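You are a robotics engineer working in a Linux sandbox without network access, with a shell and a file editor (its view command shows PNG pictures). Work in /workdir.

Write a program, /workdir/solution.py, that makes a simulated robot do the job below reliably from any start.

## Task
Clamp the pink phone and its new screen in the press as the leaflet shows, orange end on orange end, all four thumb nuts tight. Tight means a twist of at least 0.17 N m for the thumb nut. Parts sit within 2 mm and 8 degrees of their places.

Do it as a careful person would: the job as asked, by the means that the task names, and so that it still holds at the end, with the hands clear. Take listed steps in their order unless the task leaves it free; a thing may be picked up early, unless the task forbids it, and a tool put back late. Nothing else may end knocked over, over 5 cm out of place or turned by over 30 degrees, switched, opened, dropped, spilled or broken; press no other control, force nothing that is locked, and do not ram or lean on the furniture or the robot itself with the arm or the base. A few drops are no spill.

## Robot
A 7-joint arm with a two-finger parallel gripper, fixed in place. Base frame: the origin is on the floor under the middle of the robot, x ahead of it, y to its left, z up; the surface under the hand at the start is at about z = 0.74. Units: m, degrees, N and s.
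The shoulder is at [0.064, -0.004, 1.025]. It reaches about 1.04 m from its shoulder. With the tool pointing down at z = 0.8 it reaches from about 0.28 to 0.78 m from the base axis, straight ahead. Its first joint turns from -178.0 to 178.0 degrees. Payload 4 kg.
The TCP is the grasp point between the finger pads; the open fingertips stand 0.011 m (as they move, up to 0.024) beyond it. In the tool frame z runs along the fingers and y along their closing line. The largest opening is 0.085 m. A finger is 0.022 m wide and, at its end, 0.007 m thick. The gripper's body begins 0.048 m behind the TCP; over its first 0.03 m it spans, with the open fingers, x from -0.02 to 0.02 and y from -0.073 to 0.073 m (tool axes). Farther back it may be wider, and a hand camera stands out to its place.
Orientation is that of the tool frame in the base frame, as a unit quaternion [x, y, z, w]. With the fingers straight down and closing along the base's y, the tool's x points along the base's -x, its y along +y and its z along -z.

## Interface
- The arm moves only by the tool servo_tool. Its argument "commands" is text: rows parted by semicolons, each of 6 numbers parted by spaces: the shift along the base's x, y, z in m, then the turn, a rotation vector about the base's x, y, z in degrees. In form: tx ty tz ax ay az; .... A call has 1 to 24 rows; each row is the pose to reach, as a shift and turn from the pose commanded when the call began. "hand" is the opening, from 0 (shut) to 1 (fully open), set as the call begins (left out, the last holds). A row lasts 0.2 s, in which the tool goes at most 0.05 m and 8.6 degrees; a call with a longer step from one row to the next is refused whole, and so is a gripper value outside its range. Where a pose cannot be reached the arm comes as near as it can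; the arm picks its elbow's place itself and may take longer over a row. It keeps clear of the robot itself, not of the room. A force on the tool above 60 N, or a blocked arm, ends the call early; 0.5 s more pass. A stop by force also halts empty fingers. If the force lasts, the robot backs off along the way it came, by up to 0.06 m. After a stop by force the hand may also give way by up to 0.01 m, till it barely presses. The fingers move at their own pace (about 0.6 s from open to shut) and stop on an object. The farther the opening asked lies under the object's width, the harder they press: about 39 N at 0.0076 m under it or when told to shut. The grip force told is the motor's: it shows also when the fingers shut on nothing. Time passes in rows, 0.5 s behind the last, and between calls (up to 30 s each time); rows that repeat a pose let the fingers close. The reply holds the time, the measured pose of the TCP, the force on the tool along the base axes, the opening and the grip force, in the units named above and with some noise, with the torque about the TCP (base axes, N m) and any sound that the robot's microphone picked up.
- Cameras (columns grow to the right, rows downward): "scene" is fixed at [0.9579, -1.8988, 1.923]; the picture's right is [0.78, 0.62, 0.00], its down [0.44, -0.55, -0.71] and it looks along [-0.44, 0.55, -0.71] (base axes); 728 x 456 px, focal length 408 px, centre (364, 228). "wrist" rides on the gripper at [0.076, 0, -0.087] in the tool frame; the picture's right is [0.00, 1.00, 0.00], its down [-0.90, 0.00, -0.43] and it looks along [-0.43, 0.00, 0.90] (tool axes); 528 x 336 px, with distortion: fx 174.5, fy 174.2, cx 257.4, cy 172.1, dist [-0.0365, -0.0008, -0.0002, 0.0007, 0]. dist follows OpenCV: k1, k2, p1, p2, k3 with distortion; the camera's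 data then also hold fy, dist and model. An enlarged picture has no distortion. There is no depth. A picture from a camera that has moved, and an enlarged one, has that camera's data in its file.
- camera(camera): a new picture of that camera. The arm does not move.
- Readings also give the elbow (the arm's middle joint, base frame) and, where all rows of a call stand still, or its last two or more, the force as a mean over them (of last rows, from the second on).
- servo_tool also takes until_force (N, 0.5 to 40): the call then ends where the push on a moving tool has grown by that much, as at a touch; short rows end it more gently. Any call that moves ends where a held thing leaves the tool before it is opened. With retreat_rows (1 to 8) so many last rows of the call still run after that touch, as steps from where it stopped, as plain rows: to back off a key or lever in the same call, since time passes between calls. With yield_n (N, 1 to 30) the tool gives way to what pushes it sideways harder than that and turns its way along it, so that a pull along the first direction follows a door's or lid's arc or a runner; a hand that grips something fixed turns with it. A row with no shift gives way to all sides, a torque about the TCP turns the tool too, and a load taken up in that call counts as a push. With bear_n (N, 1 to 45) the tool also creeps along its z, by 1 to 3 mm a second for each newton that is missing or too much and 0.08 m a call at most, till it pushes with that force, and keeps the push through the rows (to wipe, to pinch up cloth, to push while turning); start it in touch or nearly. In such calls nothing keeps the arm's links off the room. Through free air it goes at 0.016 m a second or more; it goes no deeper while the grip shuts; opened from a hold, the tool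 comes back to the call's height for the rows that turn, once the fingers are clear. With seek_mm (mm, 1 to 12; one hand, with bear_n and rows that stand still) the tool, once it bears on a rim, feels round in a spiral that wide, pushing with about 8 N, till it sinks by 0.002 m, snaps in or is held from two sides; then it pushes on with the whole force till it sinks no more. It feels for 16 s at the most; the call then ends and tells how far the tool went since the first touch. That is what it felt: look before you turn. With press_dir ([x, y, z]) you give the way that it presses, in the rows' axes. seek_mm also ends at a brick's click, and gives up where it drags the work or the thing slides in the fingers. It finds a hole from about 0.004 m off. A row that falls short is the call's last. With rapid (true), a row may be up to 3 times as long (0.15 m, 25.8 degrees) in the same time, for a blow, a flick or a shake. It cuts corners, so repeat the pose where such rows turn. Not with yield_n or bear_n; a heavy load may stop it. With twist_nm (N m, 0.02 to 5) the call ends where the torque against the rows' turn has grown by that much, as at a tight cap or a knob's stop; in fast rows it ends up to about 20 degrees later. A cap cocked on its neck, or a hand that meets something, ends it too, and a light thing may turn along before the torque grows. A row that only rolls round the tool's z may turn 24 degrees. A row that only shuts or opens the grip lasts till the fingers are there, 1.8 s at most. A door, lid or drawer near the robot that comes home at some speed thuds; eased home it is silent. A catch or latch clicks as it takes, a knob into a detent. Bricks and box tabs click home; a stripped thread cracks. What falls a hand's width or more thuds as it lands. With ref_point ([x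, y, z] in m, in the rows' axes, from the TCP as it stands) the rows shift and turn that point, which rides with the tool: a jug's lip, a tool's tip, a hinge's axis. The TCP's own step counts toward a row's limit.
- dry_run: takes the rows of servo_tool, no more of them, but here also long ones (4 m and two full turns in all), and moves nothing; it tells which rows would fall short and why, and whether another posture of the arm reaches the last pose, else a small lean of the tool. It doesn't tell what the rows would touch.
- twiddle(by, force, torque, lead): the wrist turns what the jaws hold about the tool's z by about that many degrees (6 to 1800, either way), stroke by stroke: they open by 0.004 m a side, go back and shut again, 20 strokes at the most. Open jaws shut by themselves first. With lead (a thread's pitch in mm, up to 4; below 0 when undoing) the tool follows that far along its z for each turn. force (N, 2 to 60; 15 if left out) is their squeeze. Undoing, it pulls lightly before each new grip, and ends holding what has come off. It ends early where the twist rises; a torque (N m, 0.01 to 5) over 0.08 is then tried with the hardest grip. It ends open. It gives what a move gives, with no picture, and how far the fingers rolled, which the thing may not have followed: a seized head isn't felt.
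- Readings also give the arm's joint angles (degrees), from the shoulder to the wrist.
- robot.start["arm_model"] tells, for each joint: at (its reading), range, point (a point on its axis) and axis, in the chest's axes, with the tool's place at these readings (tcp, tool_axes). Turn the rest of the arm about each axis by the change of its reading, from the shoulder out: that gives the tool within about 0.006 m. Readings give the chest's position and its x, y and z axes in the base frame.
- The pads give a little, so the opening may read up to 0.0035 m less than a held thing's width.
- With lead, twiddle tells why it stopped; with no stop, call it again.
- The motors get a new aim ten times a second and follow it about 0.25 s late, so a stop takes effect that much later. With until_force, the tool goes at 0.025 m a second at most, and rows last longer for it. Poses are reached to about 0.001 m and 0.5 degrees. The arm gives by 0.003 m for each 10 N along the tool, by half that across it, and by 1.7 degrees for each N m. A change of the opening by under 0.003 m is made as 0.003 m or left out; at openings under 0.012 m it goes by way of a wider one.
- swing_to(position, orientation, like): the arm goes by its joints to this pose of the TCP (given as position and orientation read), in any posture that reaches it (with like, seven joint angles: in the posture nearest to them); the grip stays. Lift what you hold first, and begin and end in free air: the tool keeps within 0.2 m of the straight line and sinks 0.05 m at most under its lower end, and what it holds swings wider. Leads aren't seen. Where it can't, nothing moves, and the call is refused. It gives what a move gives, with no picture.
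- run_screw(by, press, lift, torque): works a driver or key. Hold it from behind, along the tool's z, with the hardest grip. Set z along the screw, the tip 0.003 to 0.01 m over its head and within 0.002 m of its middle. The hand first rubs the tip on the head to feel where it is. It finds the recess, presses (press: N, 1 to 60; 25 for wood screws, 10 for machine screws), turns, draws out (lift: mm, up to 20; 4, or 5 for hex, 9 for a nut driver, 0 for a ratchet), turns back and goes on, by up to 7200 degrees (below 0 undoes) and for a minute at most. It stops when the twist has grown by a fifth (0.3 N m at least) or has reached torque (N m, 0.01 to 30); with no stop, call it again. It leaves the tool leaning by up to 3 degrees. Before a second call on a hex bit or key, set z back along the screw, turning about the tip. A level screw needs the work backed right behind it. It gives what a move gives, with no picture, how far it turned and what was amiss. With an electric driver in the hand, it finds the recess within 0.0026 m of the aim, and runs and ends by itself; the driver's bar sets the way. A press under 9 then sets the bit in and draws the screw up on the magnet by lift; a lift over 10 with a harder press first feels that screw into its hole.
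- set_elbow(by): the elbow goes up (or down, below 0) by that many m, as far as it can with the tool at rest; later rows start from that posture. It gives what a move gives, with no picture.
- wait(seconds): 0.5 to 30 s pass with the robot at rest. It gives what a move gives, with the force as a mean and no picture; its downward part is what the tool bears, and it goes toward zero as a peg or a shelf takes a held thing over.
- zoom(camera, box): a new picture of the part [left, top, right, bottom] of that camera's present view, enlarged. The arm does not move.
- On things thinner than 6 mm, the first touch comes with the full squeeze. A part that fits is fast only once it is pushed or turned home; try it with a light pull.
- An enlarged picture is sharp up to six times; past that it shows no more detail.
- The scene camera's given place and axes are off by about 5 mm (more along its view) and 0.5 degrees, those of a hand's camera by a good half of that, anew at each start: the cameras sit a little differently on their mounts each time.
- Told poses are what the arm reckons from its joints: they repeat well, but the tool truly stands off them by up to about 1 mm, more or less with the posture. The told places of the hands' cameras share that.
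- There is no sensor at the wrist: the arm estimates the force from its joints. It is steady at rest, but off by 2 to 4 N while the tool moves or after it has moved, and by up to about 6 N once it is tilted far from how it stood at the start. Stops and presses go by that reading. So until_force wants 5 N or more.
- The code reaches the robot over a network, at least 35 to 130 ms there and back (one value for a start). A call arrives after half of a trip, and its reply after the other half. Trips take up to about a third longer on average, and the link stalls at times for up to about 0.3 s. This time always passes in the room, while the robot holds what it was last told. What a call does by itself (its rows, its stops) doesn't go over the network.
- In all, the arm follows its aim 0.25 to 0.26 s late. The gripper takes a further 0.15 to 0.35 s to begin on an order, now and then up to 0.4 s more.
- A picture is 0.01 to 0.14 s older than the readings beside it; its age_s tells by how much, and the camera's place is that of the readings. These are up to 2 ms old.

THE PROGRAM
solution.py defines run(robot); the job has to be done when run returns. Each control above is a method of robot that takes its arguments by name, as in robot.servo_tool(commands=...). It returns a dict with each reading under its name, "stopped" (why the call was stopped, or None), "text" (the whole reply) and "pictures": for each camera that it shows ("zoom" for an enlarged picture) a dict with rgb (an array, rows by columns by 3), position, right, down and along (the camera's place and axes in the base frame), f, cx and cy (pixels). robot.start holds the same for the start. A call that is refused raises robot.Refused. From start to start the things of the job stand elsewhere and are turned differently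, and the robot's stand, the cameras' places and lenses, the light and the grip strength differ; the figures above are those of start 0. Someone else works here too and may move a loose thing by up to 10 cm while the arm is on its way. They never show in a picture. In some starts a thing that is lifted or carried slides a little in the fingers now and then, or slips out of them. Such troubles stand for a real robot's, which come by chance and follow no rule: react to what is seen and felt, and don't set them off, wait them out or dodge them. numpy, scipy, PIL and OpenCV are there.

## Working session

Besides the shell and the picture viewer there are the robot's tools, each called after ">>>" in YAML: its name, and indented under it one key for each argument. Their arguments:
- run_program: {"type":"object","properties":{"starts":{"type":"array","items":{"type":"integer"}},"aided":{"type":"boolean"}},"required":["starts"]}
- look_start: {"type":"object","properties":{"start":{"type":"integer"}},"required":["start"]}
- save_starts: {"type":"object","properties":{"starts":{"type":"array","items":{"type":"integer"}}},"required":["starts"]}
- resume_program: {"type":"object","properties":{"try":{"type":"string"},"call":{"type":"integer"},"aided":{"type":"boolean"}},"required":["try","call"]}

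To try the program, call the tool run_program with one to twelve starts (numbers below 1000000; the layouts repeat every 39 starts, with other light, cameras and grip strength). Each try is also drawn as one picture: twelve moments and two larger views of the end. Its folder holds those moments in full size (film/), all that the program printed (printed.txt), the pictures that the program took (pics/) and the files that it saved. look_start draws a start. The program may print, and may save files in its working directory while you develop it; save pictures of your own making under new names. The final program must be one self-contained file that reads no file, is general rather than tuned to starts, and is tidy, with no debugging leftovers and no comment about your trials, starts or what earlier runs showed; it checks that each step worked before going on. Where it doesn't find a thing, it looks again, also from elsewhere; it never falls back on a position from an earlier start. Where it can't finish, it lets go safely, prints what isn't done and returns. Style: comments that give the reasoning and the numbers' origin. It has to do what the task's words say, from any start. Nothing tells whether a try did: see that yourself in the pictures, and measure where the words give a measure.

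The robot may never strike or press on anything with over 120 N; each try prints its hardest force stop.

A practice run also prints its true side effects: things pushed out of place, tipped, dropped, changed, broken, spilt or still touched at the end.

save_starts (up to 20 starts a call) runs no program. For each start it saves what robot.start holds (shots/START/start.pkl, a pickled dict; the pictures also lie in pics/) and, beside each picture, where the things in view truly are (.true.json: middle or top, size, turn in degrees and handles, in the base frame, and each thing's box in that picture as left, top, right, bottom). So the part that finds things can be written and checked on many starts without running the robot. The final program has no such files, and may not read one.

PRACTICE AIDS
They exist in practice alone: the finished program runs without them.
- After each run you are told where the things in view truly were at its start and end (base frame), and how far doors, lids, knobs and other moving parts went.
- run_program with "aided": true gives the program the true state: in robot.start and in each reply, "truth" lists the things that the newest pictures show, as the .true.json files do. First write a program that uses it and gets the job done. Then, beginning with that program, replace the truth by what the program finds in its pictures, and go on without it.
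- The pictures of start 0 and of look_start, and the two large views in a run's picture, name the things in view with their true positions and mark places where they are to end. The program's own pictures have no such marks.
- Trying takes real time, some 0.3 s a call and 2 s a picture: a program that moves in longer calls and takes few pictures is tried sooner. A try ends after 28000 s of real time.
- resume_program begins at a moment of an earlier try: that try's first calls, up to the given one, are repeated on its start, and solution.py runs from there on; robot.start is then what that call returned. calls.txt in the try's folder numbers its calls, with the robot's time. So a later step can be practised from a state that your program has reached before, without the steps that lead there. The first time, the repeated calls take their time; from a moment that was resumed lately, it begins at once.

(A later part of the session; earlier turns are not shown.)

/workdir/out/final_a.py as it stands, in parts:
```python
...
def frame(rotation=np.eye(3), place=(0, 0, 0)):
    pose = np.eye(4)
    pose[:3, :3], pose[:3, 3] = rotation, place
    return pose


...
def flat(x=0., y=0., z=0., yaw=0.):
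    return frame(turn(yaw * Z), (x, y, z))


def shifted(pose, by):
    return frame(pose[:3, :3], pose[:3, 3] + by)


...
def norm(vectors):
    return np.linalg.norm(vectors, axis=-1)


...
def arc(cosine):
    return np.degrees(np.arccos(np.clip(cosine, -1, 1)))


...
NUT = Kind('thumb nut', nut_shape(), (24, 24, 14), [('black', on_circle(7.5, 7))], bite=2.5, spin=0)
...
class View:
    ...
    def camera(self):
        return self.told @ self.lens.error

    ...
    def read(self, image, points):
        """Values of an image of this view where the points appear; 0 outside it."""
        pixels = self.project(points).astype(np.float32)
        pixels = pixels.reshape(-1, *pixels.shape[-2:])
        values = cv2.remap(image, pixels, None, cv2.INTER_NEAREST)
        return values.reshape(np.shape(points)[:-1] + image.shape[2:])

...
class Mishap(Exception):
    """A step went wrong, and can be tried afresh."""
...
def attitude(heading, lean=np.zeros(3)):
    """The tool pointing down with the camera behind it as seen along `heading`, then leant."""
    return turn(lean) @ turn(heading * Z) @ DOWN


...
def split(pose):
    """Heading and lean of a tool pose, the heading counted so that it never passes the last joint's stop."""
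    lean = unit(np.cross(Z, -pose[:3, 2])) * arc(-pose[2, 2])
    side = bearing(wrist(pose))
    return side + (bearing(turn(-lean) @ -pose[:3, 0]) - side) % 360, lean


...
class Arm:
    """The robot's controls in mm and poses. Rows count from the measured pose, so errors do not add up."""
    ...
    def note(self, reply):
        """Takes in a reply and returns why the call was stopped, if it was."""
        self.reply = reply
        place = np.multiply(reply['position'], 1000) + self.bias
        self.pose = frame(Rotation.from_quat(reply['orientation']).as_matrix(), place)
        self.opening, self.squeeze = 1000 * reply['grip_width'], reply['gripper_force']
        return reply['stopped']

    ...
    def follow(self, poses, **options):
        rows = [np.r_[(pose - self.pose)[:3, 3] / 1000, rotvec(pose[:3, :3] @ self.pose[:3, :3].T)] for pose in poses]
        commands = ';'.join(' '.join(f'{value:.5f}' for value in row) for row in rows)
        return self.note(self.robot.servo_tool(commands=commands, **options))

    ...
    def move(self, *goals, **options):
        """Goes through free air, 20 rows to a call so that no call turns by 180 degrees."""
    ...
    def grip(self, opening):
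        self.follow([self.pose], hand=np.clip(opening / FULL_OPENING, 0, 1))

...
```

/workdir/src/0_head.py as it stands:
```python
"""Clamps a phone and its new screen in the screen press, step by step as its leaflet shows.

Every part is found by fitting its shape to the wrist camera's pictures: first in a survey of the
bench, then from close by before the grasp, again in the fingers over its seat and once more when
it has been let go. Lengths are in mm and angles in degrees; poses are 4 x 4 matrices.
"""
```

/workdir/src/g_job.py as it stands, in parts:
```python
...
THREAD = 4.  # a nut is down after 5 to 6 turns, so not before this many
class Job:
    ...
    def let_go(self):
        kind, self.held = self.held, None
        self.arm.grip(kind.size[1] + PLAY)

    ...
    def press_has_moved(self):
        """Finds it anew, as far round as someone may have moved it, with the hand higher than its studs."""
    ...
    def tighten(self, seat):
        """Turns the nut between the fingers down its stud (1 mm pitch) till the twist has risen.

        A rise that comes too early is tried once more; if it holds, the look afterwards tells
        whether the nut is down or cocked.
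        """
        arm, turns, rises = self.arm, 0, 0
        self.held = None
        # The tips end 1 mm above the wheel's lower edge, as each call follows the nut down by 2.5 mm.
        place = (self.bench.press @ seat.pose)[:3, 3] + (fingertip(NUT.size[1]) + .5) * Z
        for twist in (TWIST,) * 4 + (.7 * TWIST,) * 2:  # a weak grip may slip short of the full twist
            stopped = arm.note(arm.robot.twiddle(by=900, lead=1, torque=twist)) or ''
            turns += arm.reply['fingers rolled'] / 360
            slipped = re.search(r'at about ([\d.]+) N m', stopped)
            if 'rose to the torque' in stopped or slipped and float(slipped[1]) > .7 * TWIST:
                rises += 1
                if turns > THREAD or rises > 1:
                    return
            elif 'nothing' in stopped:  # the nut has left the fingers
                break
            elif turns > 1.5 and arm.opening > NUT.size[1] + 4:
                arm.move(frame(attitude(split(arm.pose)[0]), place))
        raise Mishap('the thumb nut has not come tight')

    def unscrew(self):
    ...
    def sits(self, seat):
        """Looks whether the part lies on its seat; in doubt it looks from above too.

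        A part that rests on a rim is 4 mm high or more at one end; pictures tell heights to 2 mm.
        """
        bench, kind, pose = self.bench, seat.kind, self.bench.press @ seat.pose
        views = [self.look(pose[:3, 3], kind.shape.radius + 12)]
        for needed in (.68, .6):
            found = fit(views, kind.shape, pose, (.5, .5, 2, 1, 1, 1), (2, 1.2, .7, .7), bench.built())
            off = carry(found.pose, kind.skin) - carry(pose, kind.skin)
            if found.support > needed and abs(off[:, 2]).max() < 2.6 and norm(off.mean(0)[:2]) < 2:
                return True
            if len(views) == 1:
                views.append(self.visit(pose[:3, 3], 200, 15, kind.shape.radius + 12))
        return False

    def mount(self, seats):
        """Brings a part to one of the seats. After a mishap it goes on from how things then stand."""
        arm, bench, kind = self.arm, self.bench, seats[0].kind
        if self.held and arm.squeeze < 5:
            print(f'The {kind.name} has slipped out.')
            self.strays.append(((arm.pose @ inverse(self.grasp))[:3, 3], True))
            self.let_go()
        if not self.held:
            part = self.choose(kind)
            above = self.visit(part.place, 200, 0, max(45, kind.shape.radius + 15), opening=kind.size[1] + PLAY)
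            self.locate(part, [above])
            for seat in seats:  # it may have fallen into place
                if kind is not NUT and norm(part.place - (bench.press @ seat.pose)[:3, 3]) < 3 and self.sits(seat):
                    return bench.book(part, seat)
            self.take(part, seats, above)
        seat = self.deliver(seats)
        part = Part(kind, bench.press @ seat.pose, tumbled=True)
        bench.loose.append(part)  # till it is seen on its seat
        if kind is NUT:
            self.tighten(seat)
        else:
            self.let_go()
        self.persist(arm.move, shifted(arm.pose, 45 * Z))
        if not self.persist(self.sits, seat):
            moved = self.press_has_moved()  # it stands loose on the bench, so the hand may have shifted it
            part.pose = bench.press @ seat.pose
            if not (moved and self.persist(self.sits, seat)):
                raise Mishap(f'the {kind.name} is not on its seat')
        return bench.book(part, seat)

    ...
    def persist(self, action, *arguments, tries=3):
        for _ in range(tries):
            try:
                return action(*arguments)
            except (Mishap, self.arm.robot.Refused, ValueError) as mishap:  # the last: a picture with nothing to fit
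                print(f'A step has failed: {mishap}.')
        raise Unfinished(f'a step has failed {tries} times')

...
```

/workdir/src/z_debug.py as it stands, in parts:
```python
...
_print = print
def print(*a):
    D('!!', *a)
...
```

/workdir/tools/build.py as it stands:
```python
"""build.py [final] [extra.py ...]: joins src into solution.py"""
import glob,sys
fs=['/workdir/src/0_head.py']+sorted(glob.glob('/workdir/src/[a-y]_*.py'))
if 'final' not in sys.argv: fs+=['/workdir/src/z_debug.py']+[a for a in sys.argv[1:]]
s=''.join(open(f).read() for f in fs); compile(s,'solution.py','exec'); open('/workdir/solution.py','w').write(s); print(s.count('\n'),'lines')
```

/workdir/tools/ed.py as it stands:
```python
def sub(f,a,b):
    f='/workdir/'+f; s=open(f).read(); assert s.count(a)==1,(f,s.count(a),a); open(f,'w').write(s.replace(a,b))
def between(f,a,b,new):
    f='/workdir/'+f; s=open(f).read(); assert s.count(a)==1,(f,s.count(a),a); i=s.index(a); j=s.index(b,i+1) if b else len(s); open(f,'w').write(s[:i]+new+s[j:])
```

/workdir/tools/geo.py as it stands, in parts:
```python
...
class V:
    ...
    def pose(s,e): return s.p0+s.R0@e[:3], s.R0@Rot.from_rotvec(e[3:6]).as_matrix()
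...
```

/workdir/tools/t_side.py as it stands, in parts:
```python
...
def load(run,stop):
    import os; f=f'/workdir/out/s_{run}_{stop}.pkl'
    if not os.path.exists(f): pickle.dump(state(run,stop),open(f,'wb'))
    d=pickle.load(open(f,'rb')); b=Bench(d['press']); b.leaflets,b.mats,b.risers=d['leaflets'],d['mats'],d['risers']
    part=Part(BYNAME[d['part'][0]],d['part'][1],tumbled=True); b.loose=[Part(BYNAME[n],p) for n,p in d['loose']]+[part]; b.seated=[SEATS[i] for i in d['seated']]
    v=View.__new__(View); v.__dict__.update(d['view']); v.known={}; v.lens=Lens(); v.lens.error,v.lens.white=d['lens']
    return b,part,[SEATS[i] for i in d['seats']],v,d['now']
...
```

>>> resume_program:
  try: "039_start205"
  call: 298
  aided: true

```text
start 205: the program ran to its end; ended at 882 s after 11 calls; force stops 0; side effects: none; picture: runs/040_start205/film.png
truly, at the start (base frame, m): corner block middle [0.287, 0.405, 0.749], turned -176.0 degrees; corner block middle [0.305, 0.107, 0.752], turned -38.0 degrees; corner block middle [0.33, 0.194, 0.749], turned 13.0 degrees; corner block middle [0.718, 0.016, 0.749], turned 116.0 degrees; open pink phone middle [0.379, 0.477, 0.755], turned -83.0 degrees; new glass screen middle [0.473, 0.488, 0.753], turned -83.0 degrees; pressure plate middle [0.567, 0.499, 0.757], turned -83.0 degrees; clamp bar middle [0.53, 0.052, 0.756], turned -90.0 degrees; clamp bar middle [0.585, 0.052, 0.756], turned -90.0 degrees; spring buffer middle [0.322, 0.316, 0.745], turned 3.0 degrees; spring buffer middle [0.278, -0.094, 0.745], turned -75.0 degrees; spring buffer middle [0.567, -0.028, 0.75], turned -6.0 degrees; thumb nut middle [0.376, 0.322, 0.747], turned 42.0 degrees; thumb nut middle [0.379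, 0.119, 0.752], turned 20.0 degrees; thumb nut middle [0.503, -0.041, 0.752], turned -117.0 degrees; thumb nut middle [0.386, 0.198, 0.747], turned -34.0 degrees
truly, at the end (base frame, m): corner block middle [0.474, 0.191, 0.764], turned -180.0 degrees; corner block middle [0.536, 0.322, 0.764], turned 1.0 degrees; corner block middle [0.472, 0.321, 0.764], turned 91.0 degrees; open pink phone middle [0.505, 0.257, 0.762], turned -89.0 degrees; new glass screen middle [0.505, 0.257, 0.767], turned -89.0 degrees; pressure plate middle [0.505, 0.256, 0.774], turned -89.0 degrees; clamp bar middle [0.505, 0.293, 0.783], turned -179.0 degrees; clamp bar middle [0.506, 0.221, 0.783], turned -179.0 degrees; spring buffer middle [0.551, 0.293, 0.792], turned 3.0 degrees; spring buffer middle [0.459, 0.22, 0.792], turned -88.0 degrees; spring buffer middle [0.457, 0.292, 0.792], turned -6.0 degrees; thumb nut middle [0.457, 0.292, 0.804], turned 162.0 degrees; screen press base middle [0.505, 0.257, 0.772], turned -89.0 degrees; screen parts board middle [0.473, 0.488, 0.746], turned -83.0 degrees; clamp parts board middle [0.465, 0.052, 0.746], turned -90.0 degrees; press leaflet middle [0.739, 0.27, 0.873], turned -90.0 degrees
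start [438.8 305.5 828.7] [ 24  41 -23  95  20  48  34] F [-0.7, 3.2, 1.6] T [-0.46, 0.14, -0.06] 23.2 None None stopped in row 11: the force on the tool changed by as much as was asked; the commanded pose now lies on the row's line, as far along as the tool got [('thumb n', [0.438, 0.306, 0.809], None, 0), ('screen ', [0.485, 0.27, 0.772], None, 0)]
tw [438.9 305.1 827.5] [  56   40   26   97  -22   48 -109] F [2.1, 0.7, -0.3] T [0.04, 0.45, -0.06] 35.6 900.0 6 None [('thumb n', [0.438, 0.306, 0.807], None, 0), ('screen ', [0.485, 0.27, 0.772], None, 0)]
re [438.9 305.3 826.8] [  56   40   26   97  -22   48 -110] F [1.3, 1.3, -0.7] T [-0.1, 0.3, -0.05] 35.6 None None None [('thumb n', [0.438, 0.306, 0.807], None, 0), ('screen ', [0.485, 0.27, 0.772], None, 0)]
tw [439.1 305.3 825.8] [  67   45   47   97  -39   55 -176] F [0.8, 0.6, -0.5] T [-0.09, 0.24, -0.1] 35.6 800.0 5 None [('thumb n', [0.438, 0.306, 0.805], None, 0), ('screen ', [0.485, 0.27, 0.772], None, 0)]
re [438.8 306.1 826.6] [  67   45   47   97  -39   55 -176] F [0.5, -0.2, -1.7] T [0.03, 0.16, -0.14] 35.6 None None None [('thumb n', [0.438, 0.306, 0.805], None, 0), ('screen ', [0.485, 0.27, 0.772], None, 0)]
tw [437.2 308.3 823.2] [ 66  45  44  96 -36  55  96] F [2.7, -0.2, -0.3] T [0.11, 0.43, -0.22] 0.0 420.0 6 the grip shut on nothing [('thumb n', [0.457, 0.292, 0.804], None, 0), ('screen ', [0.505, 0.257, 0.772], None, 0)]
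cpu 0 mishaps 0 []
```

```bash
cd /workdir && tail -13 runs/040_start205/calls.txt | tr '\n' ';'; cat > out/_t.py <<'E'
def _run(robot):
    arm = Arm(robot); p0 = arm.pose.copy()
    def show(tag):
        o = arm.reply
        t = robot.camera(camera='wrist').get('truth') or []
        _print(tag, arm.pose[:3, 3], 'tilt %.1f' % arc(-arm.pose[2, 2]), np.round(o['joint angles']).astype(int), 'F', o['contact_force'], 'Tz', o['ft_torque'][2], arm.opening, o.get('fingers rolled'), o.get('strokes'), (o['stopped'] or '')[:60],
               [(x['centre'], [v for k, v in x.items() if 'turn' in k or 'yaw' in k]) for x in t if x['name'] == 'screen press base' or x['name'] == 'thumb nut' and norm(np.array(x['centre'][:2]) * 1000 - p0[:2, 3]) < 30])
    show('start')
    for k in range(6):
        arm.note(robot.twiddle(by=150, lead=1, torque=.34)); show('tw')
        if arm.reply['stopped']: break
E
python3 tools/build.py out/_t.py
```

```text
297 685.9 s servo_tool;298 688.6 s servo_tool;299 688.8 s camera;300 750.9 s twiddle;301 750.9 s camera;302 751.9 s servo_tool;303 751.9 s camera;304 811.4 s twiddle;305 811.4 s camera;306 812.4 s servo_tool;307 812.5 s camera;308 881.8 s twiddle;309 881.9 s camera;1902 lines
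```

>>> resume_program:
  try: "040_start205"
  call: 307
  aided: true

```text
start 205: the program ran to its end; ended at 956 s after 13 calls; force stops 0; side effects: none; picture: runs/041_start205/film.png
truly, at the start (base frame, m): corner block middle [0.287, 0.405, 0.749], turned -176.0 degrees; corner block middle [0.305, 0.107, 0.752], turned -38.0 degrees; corner block middle [0.33, 0.194, 0.749], turned 13.0 degrees; corner block middle [0.718, 0.016, 0.749], turned 116.0 degrees; open pink phone middle [0.379, 0.477, 0.755], turned -83.0 degrees; new glass screen middle [0.473, 0.488, 0.753], turned -83.0 degrees; pressure plate middle [0.567, 0.499, 0.757], turned -83.0 degrees; clamp bar middle [0.53, 0.052, 0.756], turned -90.0 degrees; clamp bar middle [0.585, 0.052, 0.756], turned -90.0 degrees; spring buffer middle [0.322, 0.316, 0.745], turned 3.0 degrees; spring buffer middle [0.278, -0.094, 0.745], turned -75.0 degrees; spring buffer middle [0.567, -0.028, 0.75], turned -6.0 degrees; thumb nut middle [0.376, 0.322, 0.747], turned 42.0 degrees; thumb nut middle [0.379, 0.119, 0.752], turned 20.0 degrees; thumb nut middle [0.503, -0.041, 0.752], turned -117.0 degrees; thumb nut middle [0.386, 0.198, 0.747], turned -34.0 degrees
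truly, at the end (base frame, m): corner block middle [0.453, 0.205, 0.764], turned -180.0 degrees; corner block middle [0.517, 0.335, 0.764], turned 0.0 degrees; corner block middle [0.453, 0.335, 0.764], turned 91.0 degrees; corner block middle [0.517, 0.205, 0.764], turned -91.0 degrees; open pink phone middle [0.486, 0.27, 0.762], turned -90.0 degrees; new glass screen middle [0.485, 0.27, 0.767], turned -90.0 degrees; pressure plate middle [0.486, 0.269, 0.774], turned -90.0 degrees; clamp bar middle [0.485, 0.306, 0.783], turned 180.0 degrees; clamp bar middle [0.486, 0.234, 0.783], turned 180.0 degrees; spring buffer middle [0.438, 0.234, 0.792], turned -88.0 degrees; spring buffer middle [0.532, 0.234, 0.792], turned -73.0 degrees; spring buffer middle [0.438, 0.306, 0.792], turned -7.0 degrees; thumb nut middle [0.438, 0.306, 0.804], turned 158.0 degrees; thumb nut middle [0.532, 0.234, 0.804], turned 76.0 degrees; screen press base middle [0.485, 0.27, 0.772], turned -90.0 degrees; screen parts board middle [0.473, 0.488, 0.746], turned -83.0 degrees
start [438.8 306.  826.7] tilt 0.1 [  67   45   47   97  -39   55 -176] F [0.5, -0.2, -1.7] Tz -0.14 35.6 None None  [([0.438, 0.306, 0.805], [145.0]), ([0.485, 0.27, 0.772], [-90.0])]
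tw [439.5 305.3 826.3] tilt 0.1 [  63   43   39   97  -33   52 -151] F [2.1, 0.1, -1.0] Tz -0.26 35.6 150.0 3  [([0.438, 0.306, 0.804], [-5.0]), ([0.485, 0.27, 0.772], [-90.0])]
tw [439.7 305.  826.2] tilt 0.3 [  67   45   47   97  -39   55 -176] F [1.0, 1.7, -2.0] Tz -0.11 35.6 150.0 2  [([0.438, 0.306, 0.804], [-155.0]), ([0.485, 0.27, 0.772], [-90.0])]
tw [439.2 306.2 826.7] tilt 0.5 [  65   44   43   97  -36   53 -162] F [0.9, 0.2, -0.1] Tz -0.27 35.6 150.0 3  [([0.438, 0.306, 0.804], [161.0])]
tw [439.3 304.9 827.3] tilt 0.4 [  60   42   35   97  -30   51 -137] F [2.1, 2.3, 0.8] Tz -0.09 35.6 150.0 3  [([0.438, 0.306, 0.804], [160.0]), ([0.485, 0.27, 0.772], [-90.0])]
tw [439.  305.3 827.7] tilt 0.8 [  65   43   42   98  -36   53 -161] F [0.3, 1.6, -0.2] Tz -0.17 35.6 150.0 2  [([0.438, 0.306, 0.804], [159.0])]
tw [438.7 305.  828.7] tilt 1.1 [  61   41   36   98  -31   50 -140] F [1.4, 0.8, -1.0] Tz -0.09 35.6 150.0 4  [([0.438, 0.306, 0.804], [158.0]), ([0.485, 0.27, 0.772], [-90.0])]
cpu 0 mishaps 0 []
```

```bash
cd /workdir; python3 - <<'E'
import pickle,glob,numpy as np
r=[]
for d in sorted(glob.glob('runs/03[1-7]_start*')):
    try: L=pickle.load(open(d+'/log.pkl','rb'))
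    except: continue
    tot=0
    for i,(n,kw,o) in enumerate(L):
        if n=='zoom': tot=0
        if n=='twiddle' and kw['by']>0:
            tot+=o['fingers rolled']
            if o['stopped']: r.append((tot,o['fingers rolled'],o['strokes'],o['time_s']-L[i-1][2]['time_s'],L[i-1][2]['joint angles'][6]))
r=np.array(r); print(len(r)); print(np.percentile(r,[0,2,10,50,90,98,100],axis=0).round().T)
E
cat > out/_t.py <<'E'
def _run(robot):
    arm = Arm(robot); p0 = arm.pose.copy()
    def show(tag):
        o = arm.reply
        t = robot.camera(camera='wrist').get('truth') or []
        _print(tag, o['time_s'], arm.pose[:3, 3], 'tilt %.1f' % arc(-arm.pose[2, 2]), np.round(o['joint angles']).astype(int), 'F', o['contact_force'], 'Tz', o['ft_torque'][2], arm.opening, arm.squeeze, o.get('fingers rolled'), o.get('strokes'), (o['stopped'] or '')[:60],
               [(x['centre'], [v for k, v in x.items() if 'turn' in k or 'yaw' in k]) for x in t if x['name'] == 'screen press base' or x['name'] == 'thumb nut' and norm(np.array(x['centre'][:2]) * 1000 - p0[:2, 3]) < 30])
    arm.note(robot.twiddle(by=900, lead=1)); show('tw')
    arm.follow([frame(arm.pose[:3, :3], p0[:3, 3]) @ flat(yaw=np.sign(arm.reply['joint angles'][6]) * by) for by in (8, 16, 16)]); show('re')
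    arm.grip(0); show('grip')
    for k in range(8):
        arm.follow([arm.pose @ flat(yaw=by) for by in np.r_[1:7, 6, 6]]); show('turn')
        if arm.reply['ft_torque'][2] > .45: break
    arm.grip(35); show('open')
E
python3 tools/build.py out/_t.py
```

```text
143
[[ 1.700e+02  1.700e+02  2.012e+03  2.035e+03  2.077e+03  2.378e+03
   2.958e+03]
 [ 0.000e+00  0.000e+00  2.230e+02  2.490e+02  3.560e+02  5.540e+02
   6.870e+02]
 [ 0.000e+00  0.000e+00  4.000e+00  4.000e+00  5.000e+00  7.000e+00
   9.000e+00]
 [ 2.000e+00  2.000e+00  3.500e+01  3.800e+01  4.800e+01  6.600e+01
   8.100e+01]
 [-1.760e+02 -1.750e+02 -1.730e+02 -1.590e+02 -1.100e+02 -4.000e+00
  -4.000e+00]]
1905 lines
```

>>> resume_program:
  try: "040_start205"
  call: 307
  aided: true

```text
start 205: the program ran to its end; ended at 881 s after 24 calls; force stops 0; side effects: none; picture: runs/042_start205/film.png
truly, at the start (base frame, m): corner block middle [0.287, 0.405, 0.749], turned -176.0 degrees; corner block middle [0.305, 0.107, 0.752], turned -38.0 degrees; corner block middle [0.33, 0.194, 0.749], turned 13.0 degrees; corner block middle [0.718, 0.016, 0.749], turned 116.0 degrees; open pink phone middle [0.379, 0.477, 0.755], turned -83.0 degrees; new glass screen middle [0.473, 0.488, 0.753], turned -83.0 degrees; pressure plate middle [0.567, 0.499, 0.757], turned -83.0 degrees; clamp bar middle [0.53, 0.052, 0.756], turned -90.0 degrees; clamp bar middle [0.585, 0.052, 0.756], turned -90.0 degrees; spring buffer middle [0.322, 0.316, 0.745], turned 3.0 degrees; spring buffer middle [0.278, -0.094, 0.745], turned -75.0 degrees; spring buffer middle [0.567, -0.028, 0.75], turned -6.0 degrees; thumb nut middle [0.376, 0.322, 0.747], turned 42.0 degrees; thumb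 nut middle [0.379, 0.119, 0.752], turned 20.0 degrees; thumb nut middle [0.503, -0.041, 0.752], turned -117.0 degrees; thumb nut middle [0.386, 0.198, 0.747], turned -34.0 degrees
truly, at the end (base frame, m): corner block middle [0.453, 0.205, 0.764], turned -180.0 degrees; corner block middle [0.517, 0.335, 0.764], turned 0.0 degrees; corner block middle [0.453, 0.335, 0.764], turned 91.0 degrees; corner block middle [0.517, 0.205, 0.764], turned -91.0 degrees; open pink phone middle [0.486, 0.27, 0.762], turned -90.0 degrees; new glass screen middle [0.485, 0.27, 0.767], turned -90.0 degrees; pressure plate middle [0.486, 0.27, 0.774], turned -90.0 degrees; clamp bar middle [0.486, 0.306, 0.783], turned 180.0 degrees; clamp bar middle [0.486, 0.234, 0.783], turned 180.0 degrees; spring buffer middle [0.532, 0.306, 0.792], turned 2.0 degrees; spring buffer middle [0.438, 0.234, 0.792], turned -88.0 degrees; spring buffer middle [0.532, 0.234, 0.792], turned -73.0 degrees; spring buffer middle [0.438, 0.306, 0.792], turned -7.0 degrees; thumb nut middle [0.438, 0.306, 0.804], turned 160.0 degrees; thumb nut middle [0.532, 0.234, 0.804], turned 76.0 degrees; screen press base middle [0.485, 0.27, 0.772], turned -90.0 degrees
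tw 858.9 [439.  304.9 826.9] tilt 0.2 [ 51  39  20  96 -16  48 -90] F [2.5, 0.5, -1.7] Tz -0.21 35.6 0.1 375.0 5 it turns too hard, or the strokes slip, at about 0.39 N m [([0.438, 0.306, 0.804], [162.0]), ([0.485, 0.27, 0.772], [-90.0])]
re 860.1 [438.8 306.7 826.9] tilt 0.3 [ 49  39  15  96 -13  47 -77] F [1.1, 0.6, -2.3] Tz -0.08 35.6 0.0 None None  [([0.438, 0.306, 0.804], [162.0]), ([0.485, 0.27, 0.772], [-90.0])]
grip 861.4 [437.9 306.3 826.8] tilt 0.5 [ 49  39  15  96 -13  48 -77] F [1.6, 0.1, -2.4] Tz -0.12 24.0 24.5 None None  [([0.438, 0.306, 0.804], [162.0]), ([0.485, 0.27, 0.772], [-90.0])]
turn 863.6 [438.3 305.9 826.8] tilt 0.3 [ 50  39  17  96 -14  48 -82] F [1.7, 0.2, -2.8] Tz -0.07 23.599999999999998 23.8 None None  [([0.438, 0.306, 0.804], [161.0]), ([0.485, 0.27, 0.772], [-90.0])]
turn 865.8 [438.1 306.2 826.8] tilt 0.2 [ 51  39  18  96 -16  48 -87] F [2.3, 1.9, -0.1] Tz -0.13 23.2 23.5 None None  [([0.438, 0.306, 0.804], [161.0]), ([0.485, 0.27, 0.772], [-90.0])]
turn 868.0 [438.4 305.9 826.8] tilt 0.2 [ 52  39  20  96 -17  48 -91] F [2.4, 0.3, -0.8] Tz 0.05 23.599999999999998 23.9 None None  [([0.438, 0.306, 0.804], [161.0]), ([0.485, 0.27, 0.772], [-90.0])]
turn 870.3 [438.2 306.6 826.8] tilt 0.1 [ 52  39  22  96 -18  48 -96] F [2.7, 0.2, -1.2] Tz 0.0 23.599999999999998 23.3 None None  [([0.438, 0.306, 0.804], [161.0]), ([0.485, 0.27, 0.772], [-90.0])]
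turn 872.7 [438.4 306.6 826.7] tilt 0.3 [  54   40   23   96  -20   49 -101] F [1.3, 0.5, 0.4] Tz -0.1 24.0 24.2 None None  [([0.438, 0.306, 0.804], [160.0]), ([0.485, 0.27, 0.772], [-90.0])]
turn 874.9 [438.6 306.7 826.8] tilt 0.3 [  55   40   25   96  -21   49 -106] F [1.5, 1.7, -0.8] Tz -0.09 24.0 24.0 None None  [([0.438, 0.306, 0.804], [160.0]), ([0.485, 0.27, 0.772], [-90.0])]
turn 877.1 [438.6 306.4 826.8] tilt 0.0 [  56   40   26   96  -22   49 -111] F [3.2, 3.5, -1.4] Tz -0.04 23.599999999999998 24.1 None None  [([0.438, 0.306, 0.804], [160.0]), ([0.485, 0.27, 0.772], [-90.0])]
turn 879.4 [438.8 306.6 826.8] tilt 0.2 [  57   40   28   96  -24   49 -116] F [3.9, 1.8, -1.1] Tz -0.04 23.2 23.8 None None  [([0.438, 0.306, 0.804], [160.0]), ([0.485, 0.27, 0.772], [-90.0])]
open 880.6 [438.5 306.3 826.7] tilt 0.5 [  57   41   28   96  -24   50 -116] F [0.8, 0.1, 0.3] Tz -0.24 35.6 0.2 None None  [([0.438, 0.306, 0.804], [160.0]), ([0.485, 0.27, 0.772], [-90.0])]
cpu 0 mishaps 0 []
```

```bash
cd /workdir && python3 - <<'E'
import pickle,glob,numpy as np
out=[]
for d in sorted(glob.glob('runs/0[23][0-9]_start*')):
    try: L=pickle.load(open(d+'/log.pkl','rb'))
    except: continue
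    s=[o['gripper_force'] for n,kw,o in L[:45] if isinstance(o,dict) and o['grip_width']<.002]
    if not s: continue
    r=[];tot=0
    for i,(n,kw,o) in enumerate(L):
        if n=='zoom': tot=0
        if n=='twiddle' and kw['by']>0 and kw['torque']>.2 and isinstance(o,dict):
            tot+=o['fingers rolled']
            if o['stopped'] and 'nothing' not in o['stopped']: r.append('%d%s'%(tot-2000,'' if 'rose' in o['stopped'] else 's'))
    if r and int(d[5:8])>=28: out.append((np.median(s),d[5:],r))
for s,d,r in sorted(out): print('%.0f'%s,*r,end=' | ')
E
cat > out/_t.py <<'E'
def _run(robot):
    arm = Arm(robot); p0 = arm.pose.copy()
    def show(tag):
        o = arm.reply
        t = robot.camera(camera='wrist').get('truth') or []
        _print(tag, o.get('fingers rolled'), o.get('strokes'), (o['stopped'] or '')[-22:],
               [(x['centre'][:2], [v for k, v in x.items() if 'turn' in k or 'yaw' in k]) for x in t if x['name'] == 'thumb nut' and norm(np.array(x['centre'][:2]) * 1000 - p0[:2, 3]) < 40])
    for tq in (.1, .17, .22, .28, .1, .17, .22, .28, .34):
        arm.note(robot.twiddle(by=900, lead=1, torque=tq)); show(tq)
        arm.note(robot.twiddle(by=-250, force=60)); 
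        arm.follow([arm.pose], hand=35/85); arm.move(frame(attitude(split(arm.pose)[0]), p0[:3, 3]))
E
python3 tools/build.py out/_t.py
```

```text
1902 linesTraceback (most recent call last):
  File "<stdin>", line 6, in <module>
KeyError: 'grip_width'
```

>>> resume_program:
  try: "040_start205"
  call: 307
  aided: true

```text
start 205: the program ran to its end; ended at 1114 s after 45 calls; force stops 0; side effects: none; picture: runs/043_start205/film.png
truly, at the start (base frame, m): corner block middle [0.287, 0.405, 0.749], turned -176.0 degrees; corner block middle [0.305, 0.107, 0.752], turned -38.0 degrees; corner block middle [0.33, 0.194, 0.749], turned 13.0 degrees; corner block middle [0.718, 0.016, 0.749], turned 116.0 degrees; open pink phone middle [0.379, 0.477, 0.755], turned -83.0 degrees; new glass screen middle [0.473, 0.488, 0.753], turned -83.0 degrees; pressure plate middle [0.567, 0.499, 0.757], turned -83.0 degrees; clamp bar middle [0.53, 0.052, 0.756], turned -90.0 degrees; clamp bar middle [0.585, 0.052, 0.756], turned -90.0 degrees; spring buffer middle [0.322, 0.316, 0.745], turned 3.0 degrees; spring buffer middle [0.278, -0.094, 0.745], turned -75.0 degrees; spring buffer middle [0.567, -0.028, 0.75], turned -6.0 degrees; thumb nut middle [0.376, 0.322, 0.747], turned 42.0 degrees; thumb nut middle [0.379, 0.119, 0.752], turned 20.0 degrees; thumb nut middle [0.503, -0.041, 0.752], turned -117.0 degrees; thumb nut middle [0.386, 0.198, 0.747], turned -34.0 degrees
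truly, at the end (base frame, m): corner block middle [0.453, 0.205, 0.764], turned -180.0 degrees; corner block middle [0.517, 0.335, 0.764], turned 0.0 degrees; corner block middle [0.453, 0.335, 0.764], turned 91.0 degrees; corner block middle [0.517, 0.205, 0.764], turned -91.0 degrees; open pink phone middle [0.486, 0.27, 0.762], turned -90.0 degrees; new glass screen middle [0.485, 0.27, 0.767], turned -90.0 degrees; pressure plate middle [0.486, 0.27, 0.774], turned -90.0 degrees; clamp bar middle [0.486, 0.306, 0.783], turned 180.0 degrees; clamp bar middle [0.486, 0.234, 0.783], turned 180.0 degrees; spring buffer middle [0.438, 0.234, 0.792], turned -88.0 degrees; spring buffer middle [0.532, 0.234, 0.792], turned -74.0 degrees; spring buffer middle [0.438, 0.306, 0.792], turned -7.0 degrees; thumb nut middle [0.438, 0.306, 0.804], turned 174.0 degrees; thumb nut middle [0.379, 0.119, 0.752], turned 20.0 degrees; thumb nut middle [0.532, 0.234, 0.804], turned 76.0 degrees; screen press base middle [0.485, 0.27, 0.772], turned -90.0 degrees
0.1 322.0 4 o the torque asked for [([0.438, 0.306], [175.0])]
0.17 247.0 3 o the torque asked for [([0.438, 0.306], [171.0])]
0.22 2.0 2 o the torque asked for [([0.438, 0.306], [163.0])]
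0.28 1.0 2 o the torque asked for [([0.438, 0.306], [162.0])]
0.1 0.0 2 o the torque asked for [([0.438, 0.306], [169.0])]
0.17 0.0 2 o the torque asked for [([0.438, 0.306], [170.0])]
0.22 1.0 2 o the torque asked for [([0.438, 0.306], [169.0])]
0.28 371.0 6 o the torque asked for [([0.438, 0.306], [161.0])]
0.34 2.0 2 o the torque asked for [([0.438, 0.306], [162.0])]
cpu 1 mishaps 0 []
```

```bash
cd /workdir && python3 - <<'E'
import pickle,glob,numpy as np
out=[]
for d in sorted(glob.glob('runs/0[23][0-9]_start*')):
    if int(d[5:8])<26: continue
    try: L=pickle.load(open(d+'/log.pkl','rb'))
    except: continue
    s=[o['gripper_force'] for n,kw,o in L[:45] if isinstance(o,dict) and o.get('grip_width',1)<.002]
    if not s: continue
    r=[];tot=0
    for i,(n,kw,o) in enumerate(L):
        if n=='zoom': tot=0
        if n=='twiddle' and kw['by']>0 and kw['torque']>.2 and isinstance(o,dict):
            tot+=o['fingers rolled']
            if o['stopped'] and 'nothing' not in o['stopped']: r.append('%d%s'%(tot-2000,'' if 'rose' in o['stopped'] else 's'))
    if r: out.append((np.median(s),d[5:],r,np.ptp(s),len(s)))
for s,d,r,*_ in sorted(out): print('%.0f:'%s,*r,end=' | ')
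print(); print([(round(o[3],1),o[4]) for o in out[:8]])
E
```

```text
17: 39s 407 180s 373 | 18: 94 102 159s 39s | 18: 10 22 26 43 | 18: 958s 75s 79s 146 | 19: 42 78 34 32 | 20: 43 22 79 42 | 20: 32 407 350 32 | 21: 49 33 34 143 | 21: 32 31 33 41 | 21: 40 11 21 28 | 22: 29 34 39 28 | 22: 43 35 14 48 | 23: 10 48 12 22 | 24: 19 44 46 46 | 24: 51 31 2 41 | 24: 41 40 22 42 | 24: 51 23 33 41 | 25: 33 23 12 22 | 25: 41 31 41 41 | 26: 24 29 34 89 | 26: 48 40 54 10 | 27: 11 21 21 41 | 28: 44 38 34 51 | 28: 22 32 21 51 | 29: 63 34 44 58 | 30: 30 31 48 23 | 31: 49 32 38 33 | 32: 29 12 35 16 | 33: 42 | 33: 40 33 1 48 | 34: 29 56 23 29 | 35: 42 35 46 12 | 35: 33 22 40 36 | 35: 42 42 53 46 | 36: 23 33 44 22 | 
[(np.float64(1.1), 5), (np.float64(0.8), 5), (np.float64(0.7), 5), (np.float64(0.7), 5), (np.float64(0.3), 5), (np.float64(0.7), 5), (np.float64(0.5), 5), (np.float64(0.9), 5)]
```

```bash
cd /workdir
cat > out/_t.py <<'E'
def _run(robot):
    arm = Arm(robot); p0 = arm.pose.copy()
    def show(tag):
        o = arm.reply
        t = robot.camera(camera='wrist').get('truth') or []
        _print(tag, o['time_s'], arm.pose[:3, 3], 'tilt %.1f' % arc(-arm.pose[2, 2]), np.round(o['joint angles']).astype(int), 'F', o['contact_force'], arm.opening, arm.squeeze, o.get('fingers rolled'), o.get('strokes'), (o['stopped'] or '')[:60],
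               [(x['centre'], [v for k, v in x.items() if 'turn' in k or 'yaw' in k]) for x in t if x['name'] == 'screen press base' or x['name'] == 'thumb nut' and norm(np.array(x['centre'][:2]) * 1000 - p0[:2, 3]) < 30])
    arm.note(robot.twiddle(by=415, lead=1, torque=.34)); show('tw')
    for k in range(3):
        arm.note(robot.twiddle(by=60, lead=1, torque=.34)); show('tw')
E
python3 tools/build.py out/_t.py
```

```text
1901 lines
```

>>> resume_program:
  try: "040_start205"
  call: 307
  aided: true

```text
start 205: the program ran to its end; ended at 902 s after 8 calls; force stops 0; side effects: none; picture: runs/044_start205/film.png
truly, at the start (base frame, m): corner block middle [0.287, 0.405, 0.749], turned -176.0 degrees; corner block middle [0.305, 0.107, 0.752], turned -38.0 degrees; corner block middle [0.33, 0.194, 0.749], turned 13.0 degrees; corner block middle [0.718, 0.016, 0.749], turned 116.0 degrees; open pink phone middle [0.379, 0.477, 0.755], turned -83.0 degrees; new glass screen middle [0.473, 0.488, 0.753], turned -83.0 degrees; pressure plate middle [0.567, 0.499, 0.757], turned -83.0 degrees; clamp bar middle [0.53, 0.052, 0.756], turned -90.0 degrees; clamp bar middle [0.585, 0.052, 0.756], turned -90.0 degrees; spring buffer middle [0.322, 0.316, 0.745], turned 3.0 degrees; spring buffer middle [0.278, -0.094, 0.745], turned -75.0 degrees; spring buffer middle [0.567, -0.028, 0.75], turned -6.0 degrees; thumb nut middle [0.376, 0.322, 0.747], turned 42.0 degrees; thumb nut middle [0.379, 0.119, 0.752], turned 20.0 degrees; thumb nut middle [0.503, -0.041, 0.752], turned -117.0 degrees; thumb nut middle [0.386, 0.198, 0.747], turned -34.0 degrees
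truly, at the end (base frame, m): corner block middle [0.453, 0.205, 0.764], turned -180.0 degrees; corner block middle [0.517, 0.335, 0.764], turned 0.0 degrees; corner block middle [0.453, 0.335, 0.764], turned 91.0 degrees; corner block middle [0.517, 0.205, 0.764], turned -91.0 degrees; open pink phone middle [0.486, 0.27, 0.762], turned -90.0 degrees; new glass screen middle [0.485, 0.271, 0.767], turned -90.0 degrees; pressure plate middle [0.486, 0.27, 0.774], turned -90.0 degrees; clamp bar middle [0.486, 0.306, 0.783], turned 180.0 degrees; clamp bar middle [0.486, 0.234, 0.783], turned 180.0 degrees; spring buffer middle [0.532, 0.306, 0.792], turned 2.0 degrees; spring buffer middle [0.438, 0.234, 0.792], turned -88.0 degrees; spring buffer middle [0.532, 0.234, 0.792], turned -73.0 degrees; spring buffer middle [0.438, 0.306, 0.792], turned -7.0 degrees; thumb nut middle [0.438, 0.306, 0.804], turned 160.0 degrees; thumb nut middle [0.379, 0.119, 0.752], turned 20.0 degrees; thumb nut middle [0.532, 0.234, 0.804], turned 76.0 degrees
tw 850.9 [438.9 305.  826.9] tilt 0.2 [  57   40   28   97  -24   49 -117] F [0.1, 1.4, 0.1] 35.6 0.1 322.0 4 the twist at the wrist rose to the torque asked for [([0.438, 0.306, 0.804], [162.0]), ([0.485, 0.27, 0.772], [-90.0])]
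tw 865.5 [439.1 305.1 827.3] tilt 0.3 [  66   44   44   97  -36   54 -165] F [-1.1, 2.7, -0.7] 35.6 0.0 47.0 2 the twist at the wrist rose to the torque asked for [([0.438, 0.306, 0.804], [161.0])]
tw 879.9 [438.6 305.2 827.3] tilt 0.3 [  66   44   45   97  -37   54 -169] F [3.1, 1.0, -2.4] 36.0 0.2 60.0 1  [([0.438, 0.306, 0.804], [160.0]), ([0.485, 0.27, 0.772], [-90.0])]
tw 901.8 [438.9 305.4 827.3] tilt 0.4 [  66   44   43   97  -36   54 -164] F [1.4, -0.5, -1.9] 36.4 0.0 60.0 3  [([0.438, 0.306, 0.804], [160.0])]
cpu 0 mishaps 0 []
```

```bash
cd /workdir && python3 - <<'E'
exec(open('tools/ed.py').read())
f='src/g_job.py'
sub(f,'''        """Turns the nut between the fingers down its stud (1 mm pitch) till the twist has risen.
''','''        """Turns the nut between the fingers down its stud (1 mm pitch); tells whether the twist has risen.
''')
sub(f,'''                if turns > THREAD or rises > 1:
                    return
''','''                if turns > THREAD or rises > 1:
                    return True
''')
sub(f,'''        raise Mishap('the thumb nut has not come tight')
''','''        return False
''')
sub(f,'''        if kind is NUT:
            self.tighten(seat)
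        else:
            self.let_go()
        self.persist(arm.move, shifted(arm.pose, 45 * Z))
        if not self.persist(self.sits, seat):
            moved = self.press_has_moved()  # it stands loose on the bench, so the hand may have shifted it
            part.pose = bench.press @ seat.pose
            if not (moved and self.persist(self.sits, seat)):
                raise Mishap(f'the {kind.name} is not on its seat')
''','''        fast = kind is not NUT or self.tighten(seat)
        if self.held:
            self.let_go()
        self.persist(arm.move, shifted(arm.pose, 45 * Z))
        if not (fast and self.persist(self.sits, seat)):
            moved = self.press_has_moved()  # it stands loose on the bench, so the hand may have shifted it
            part.pose = bench.press @ seat.pose
            if not (fast and moved and self.persist(self.sits, seat)):
                raise Mishap(f'the {kind.name} is not on its seat' if fast else 'the thumb nut has not come tight')
''')
E
python3 tools/build.py; python3 - <<'E'
import pickle
L=pickle.load(open('/workdir/runs/037_start121/log.pkl','rb'))
print(L[267][2]['text'][-420:]); print(L[267][1])
E
```

```text
1890 lines
ation: [0.715, 0.698, 0.031, -0.031]
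contact_force: [-1.0, 0.0, 1.1]
mean force: [-1.02, -0.19, 0.91]
ft_torque: [0.18, -0.08, 0.05]
grip_width: 0.0149
gripper_force: 5.3
joint angles: [58.5, 74.2, -3.1, 28.1, 0.5, 73.5, 29.3]
elbow: [0.2761, 0.3421, 1.1399]
joints allow a turn about the tool's z of: [210.0, -150.0]
chest position: [0.0, -0.0001, 1.0249]
chest axes: [[1.0, 0.0, 0.0], [0.0, 1.0, 0.0], [0.0, 0.0, 1.0]]
{'commands': '0.00000 0.00000 0.00000 0.00000 0.00000 0.00000', 'hand': np.float64(0.1411764705882353)}
```

>>> run_program:
  starts: [205,209,210]
  aided: true

```text
start 205: the program did not end by itself; ended at 42700 s after 55301 calls; force stops 0; side effects: none; picture: runs/045_start205/film.png
truly, at the start (base frame, m): corner block middle [0.287, 0.405, 0.749], turned -176.0 degrees; corner block middle [0.305, 0.107, 0.752], turned -38.0 degrees; corner block middle [0.33, 0.194, 0.749], turned 13.0 degrees; corner block middle [0.718, 0.016, 0.749], turned 116.0 degrees; open pink phone middle [0.379, 0.477, 0.755], turned -83.0 degrees; new glass screen middle [0.473, 0.488, 0.753], turned -83.0 degrees; pressure plate middle [0.567, 0.499, 0.757], turned -83.0 degrees; clamp bar middle [0.53, 0.052, 0.756], turned -90.0 degrees; clamp bar middle [0.585, 0.052, 0.756], turned -90.0 degrees; spring buffer middle [0.322, 0.316, 0.745], turned 3.0 degrees; spring buffer middle [0.278, -0.094, 0.745], turned -75.0 degrees; spring buffer middle [0.567, -0.028, 0.75], turned -6.0 degrees; thumb nut middle [0.376, 0.322, 0.747], turned 42.0 degrees; thumb nut middle [0.379, 0.119, 0.752], turned 20.0 degrees; thumb nut middle [0.503, -0.041, 0.752], turned -117.0 degrees; thumb nut middle [0.386, 0.198, 0.747], turned -34.0 degrees
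truly, at the end (base frame, m): corner block middle [0.453, 0.205, 0.764], turned 180.0 degrees; corner block middle [0.517, 0.335, 0.764], turned 1.0 degrees; corner block middle [0.453, 0.335, 0.764], turned 91.0 degrees; corner block middle [0.517, 0.205, 0.764], turned -92.0 degrees; open pink phone middle [0.486, 0.27, 0.762], turned -90.0 degrees; new glass screen middle [0.485, 0.27, 0.767], turned -90.0 degrees; pressure plate middle [0.485, 0.27, 0.774], turned -90.0 degrees; clamp bar middle [0.485, 0.306, 0.783], turned 180.0 degrees; clamp bar middle [0.486, 0.234, 0.783], turned -180.0 degrees; spring buffer middle [0.531, 0.306, 0.792], turned 5.0 degrees; spring buffer middle [0.439, 0.234, 0.792], turned -106.0 degrees; spring buffer middle [0.533, 0.234, 0.792], turned -79.0 degrees; spring buffer middle [0.438, 0.307, 0.792], turned -6.0 degrees; thumb nut middle [0.438, 0.306, 0.807], turned -138.0 degrees; thumb nut middle [0.379, 0.119, 0.752], turned 20.0 degrees; thumb nut middle [0.503, -0.041, 0.752], turned -117.0 degrees

start 209: the program ran to its end; ended at 1190 s after 336 calls; force stops 0; side effects: none; picture: runs/045_start209/film.png
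truly, at the start (base frame, m): corner block middle [0.549, 0.066, 0.754], turned 160.0 degrees; corner block middle [0.286, 0.319, 0.749], turned -110.0 degrees; corner block middle [0.516, 0.026, 0.749], turned -73.0 degrees; corner block middle [0.515, 0.11, 0.754], turned -13.0 degrees; open pink phone middle [0.208, 0.427, 0.755], turned -46.0 degrees; new glass screen middle [0.277, 0.492, 0.753], turned -46.0 degrees; pressure plate middle [0.346, 0.558, 0.757], turned -46.0 degrees; clamp bar middle [0.656, 0.235, 0.756], turned -45.0 degrees; clamp bar middle [0.695, 0.274, 0.756], turned -45.0 degrees; spring buffer middle [0.311, 0.257, 0.745], turned 44.0 degrees; spring buffer middle [0.568, 0.159, 0.75], turned 65.0 degrees; spring buffer middle [0.584, 0.098, 0.75], turned -9.0 degrees; thumb nut middle [0.617, 0.152, 0.752], turned 104.0 degrees; thumb nut middle [0.348, 0.324, 0.747], turned 164.0 degrees; thumb nut middle [0.513, 0.201, 0.752], turned -101.0 degrees; thumb nut middle [0.731, 0.164, 0.752], turned -42.0 degrees
truly, at the end (base frame, m): corner block middle [0.493, 0.289, 0.764], turned -134.0 degrees; corner block middle [0.539, 0.334, 0.764], turned -47.0 degrees; corner block middle [0.402, 0.38, 0.764], turned 135.0 degrees; corner block middle [0.447, 0.426, 0.764], turned 46.0 degrees; open pink phone middle [0.471, 0.358, 0.762], turned -45.0 degrees; new glass screen middle [0.471, 0.358, 0.767], turned -45.0 degrees; pressure plate middle [0.47, 0.357, 0.774], turned -45.0 degrees; clamp bar middle [0.445, 0.383, 0.783], turned 45.0 degrees; clamp bar middle [0.496, 0.332, 0.783], turned 45.0 degrees; spring buffer middle [0.462, 0.299, 0.792], turned 8.0 degrees; spring buffer middle [0.411, 0.349, 0.792], turned -10.0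 degrees; thumb nut middle [0.529, 0.365, 0.804], turned -141.0 degrees; thumb nut middle [0.478, 0.416, 0.804], turned -76.0 degrees; thumb nut middle [0.411, 0.349, 0.804], turned 13.0 degrees; thumb nut middle [0.462, 0.298, 0.804], turned 67.0 degrees; screen press base middle [0.47, 0.357, 0.772], turned -45.0 degrees
cpu 53 mishaps 0 []

start 210: the program ran to its end; ended at 1518 s after 400 calls; force stops 0; side effects: none; picture: runs/045_start210/film.png
truly, at the start (base frame, m): corner block middle [0.449, 0.101, 0.749], turned 44.0 degrees; corner block middle [0.523, 0.026, 0.749], turned -47.0 degrees; corner block middle [0.51, 0.096, 0.754], turned 83.0 degrees; open pink phone middle [0.202, 0.45, 0.755], turned -39.0 degrees; new glass screen middle [0.261, 0.524, 0.753], turned -39.0 degrees; pressure plate middle [0.321, 0.599, 0.757], turned -39.0 degrees; clamp bar middle [0.621, 0.27, 0.756], turned -45.0 degrees; clamp bar middle [0.66, 0.309, 0.756], turned -45.0 degrees; spring buffer middle [0.297, 0.277, 0.745], turned -45.0 degrees; thumb nut middle [0.39, 0.294, 0.747], turned -144.0 degrees; thumb nut middle [0.584, 0.368, 0.752], turned -91.0 degrees; thumb nut middle [0.4, 0.17, 0.747], turned -130.0 degrees; screen parts board middle [0.261, 0.524, 0.746], turned -39.0 degrees; screen press base middle [0.435, 0.393, 0.772], turned -45.0 degrees; board cleaner bottle middle [-0.186, 0.469, 1.034], turned 45.0 degrees
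truly, at the end (base frame, m): corner block middle [0.411, 0.461, 0.764], turned 46.0 degrees; corner block middle [0.503, 0.37, 0.764], turned -46.0 degrees; corner block middle [0.458, 0.324, 0.764], turned -135.0 degrees; corner block middle [0.366, 0.416, 0.764], turned 135.0 degrees; open pink phone middle [0.435, 0.393, 0.762], turned -45.0 degrees; new glass screen middle [0.435, 0.393, 0.767], turned -45.0 degrees; pressure plate middle [0.435, 0.393, 0.774], turned -45.0 degrees; clamp bar middle [0.409, 0.418, 0.783], turned 45.0 degrees; clamp bar middle [0.461, 0.368, 0.783], turned 45.0 degrees; spring buffer middle [0.427, 0.335, 0.792], turned -151.0 degrees; thumb nut middle [0.442, 0.451, 0.804], turned -5.0 degrees; thumb nut middle [0.376, 0.385, 0.804], turned -174.0 degrees; thumb nut middle [0.493, 0.401, 0.804], turned 39.0 degrees; thumb nut middle [0.427, 0.334, 0.804], turned -47.0 degrees; screen press base middle [0.435, 0.393, 0.772], turned -45.0 degrees; clamp parts board middle [0.575, 0.224, 0.746], turned -45.0 degrees
cpu 61 mishaps 6 []
```

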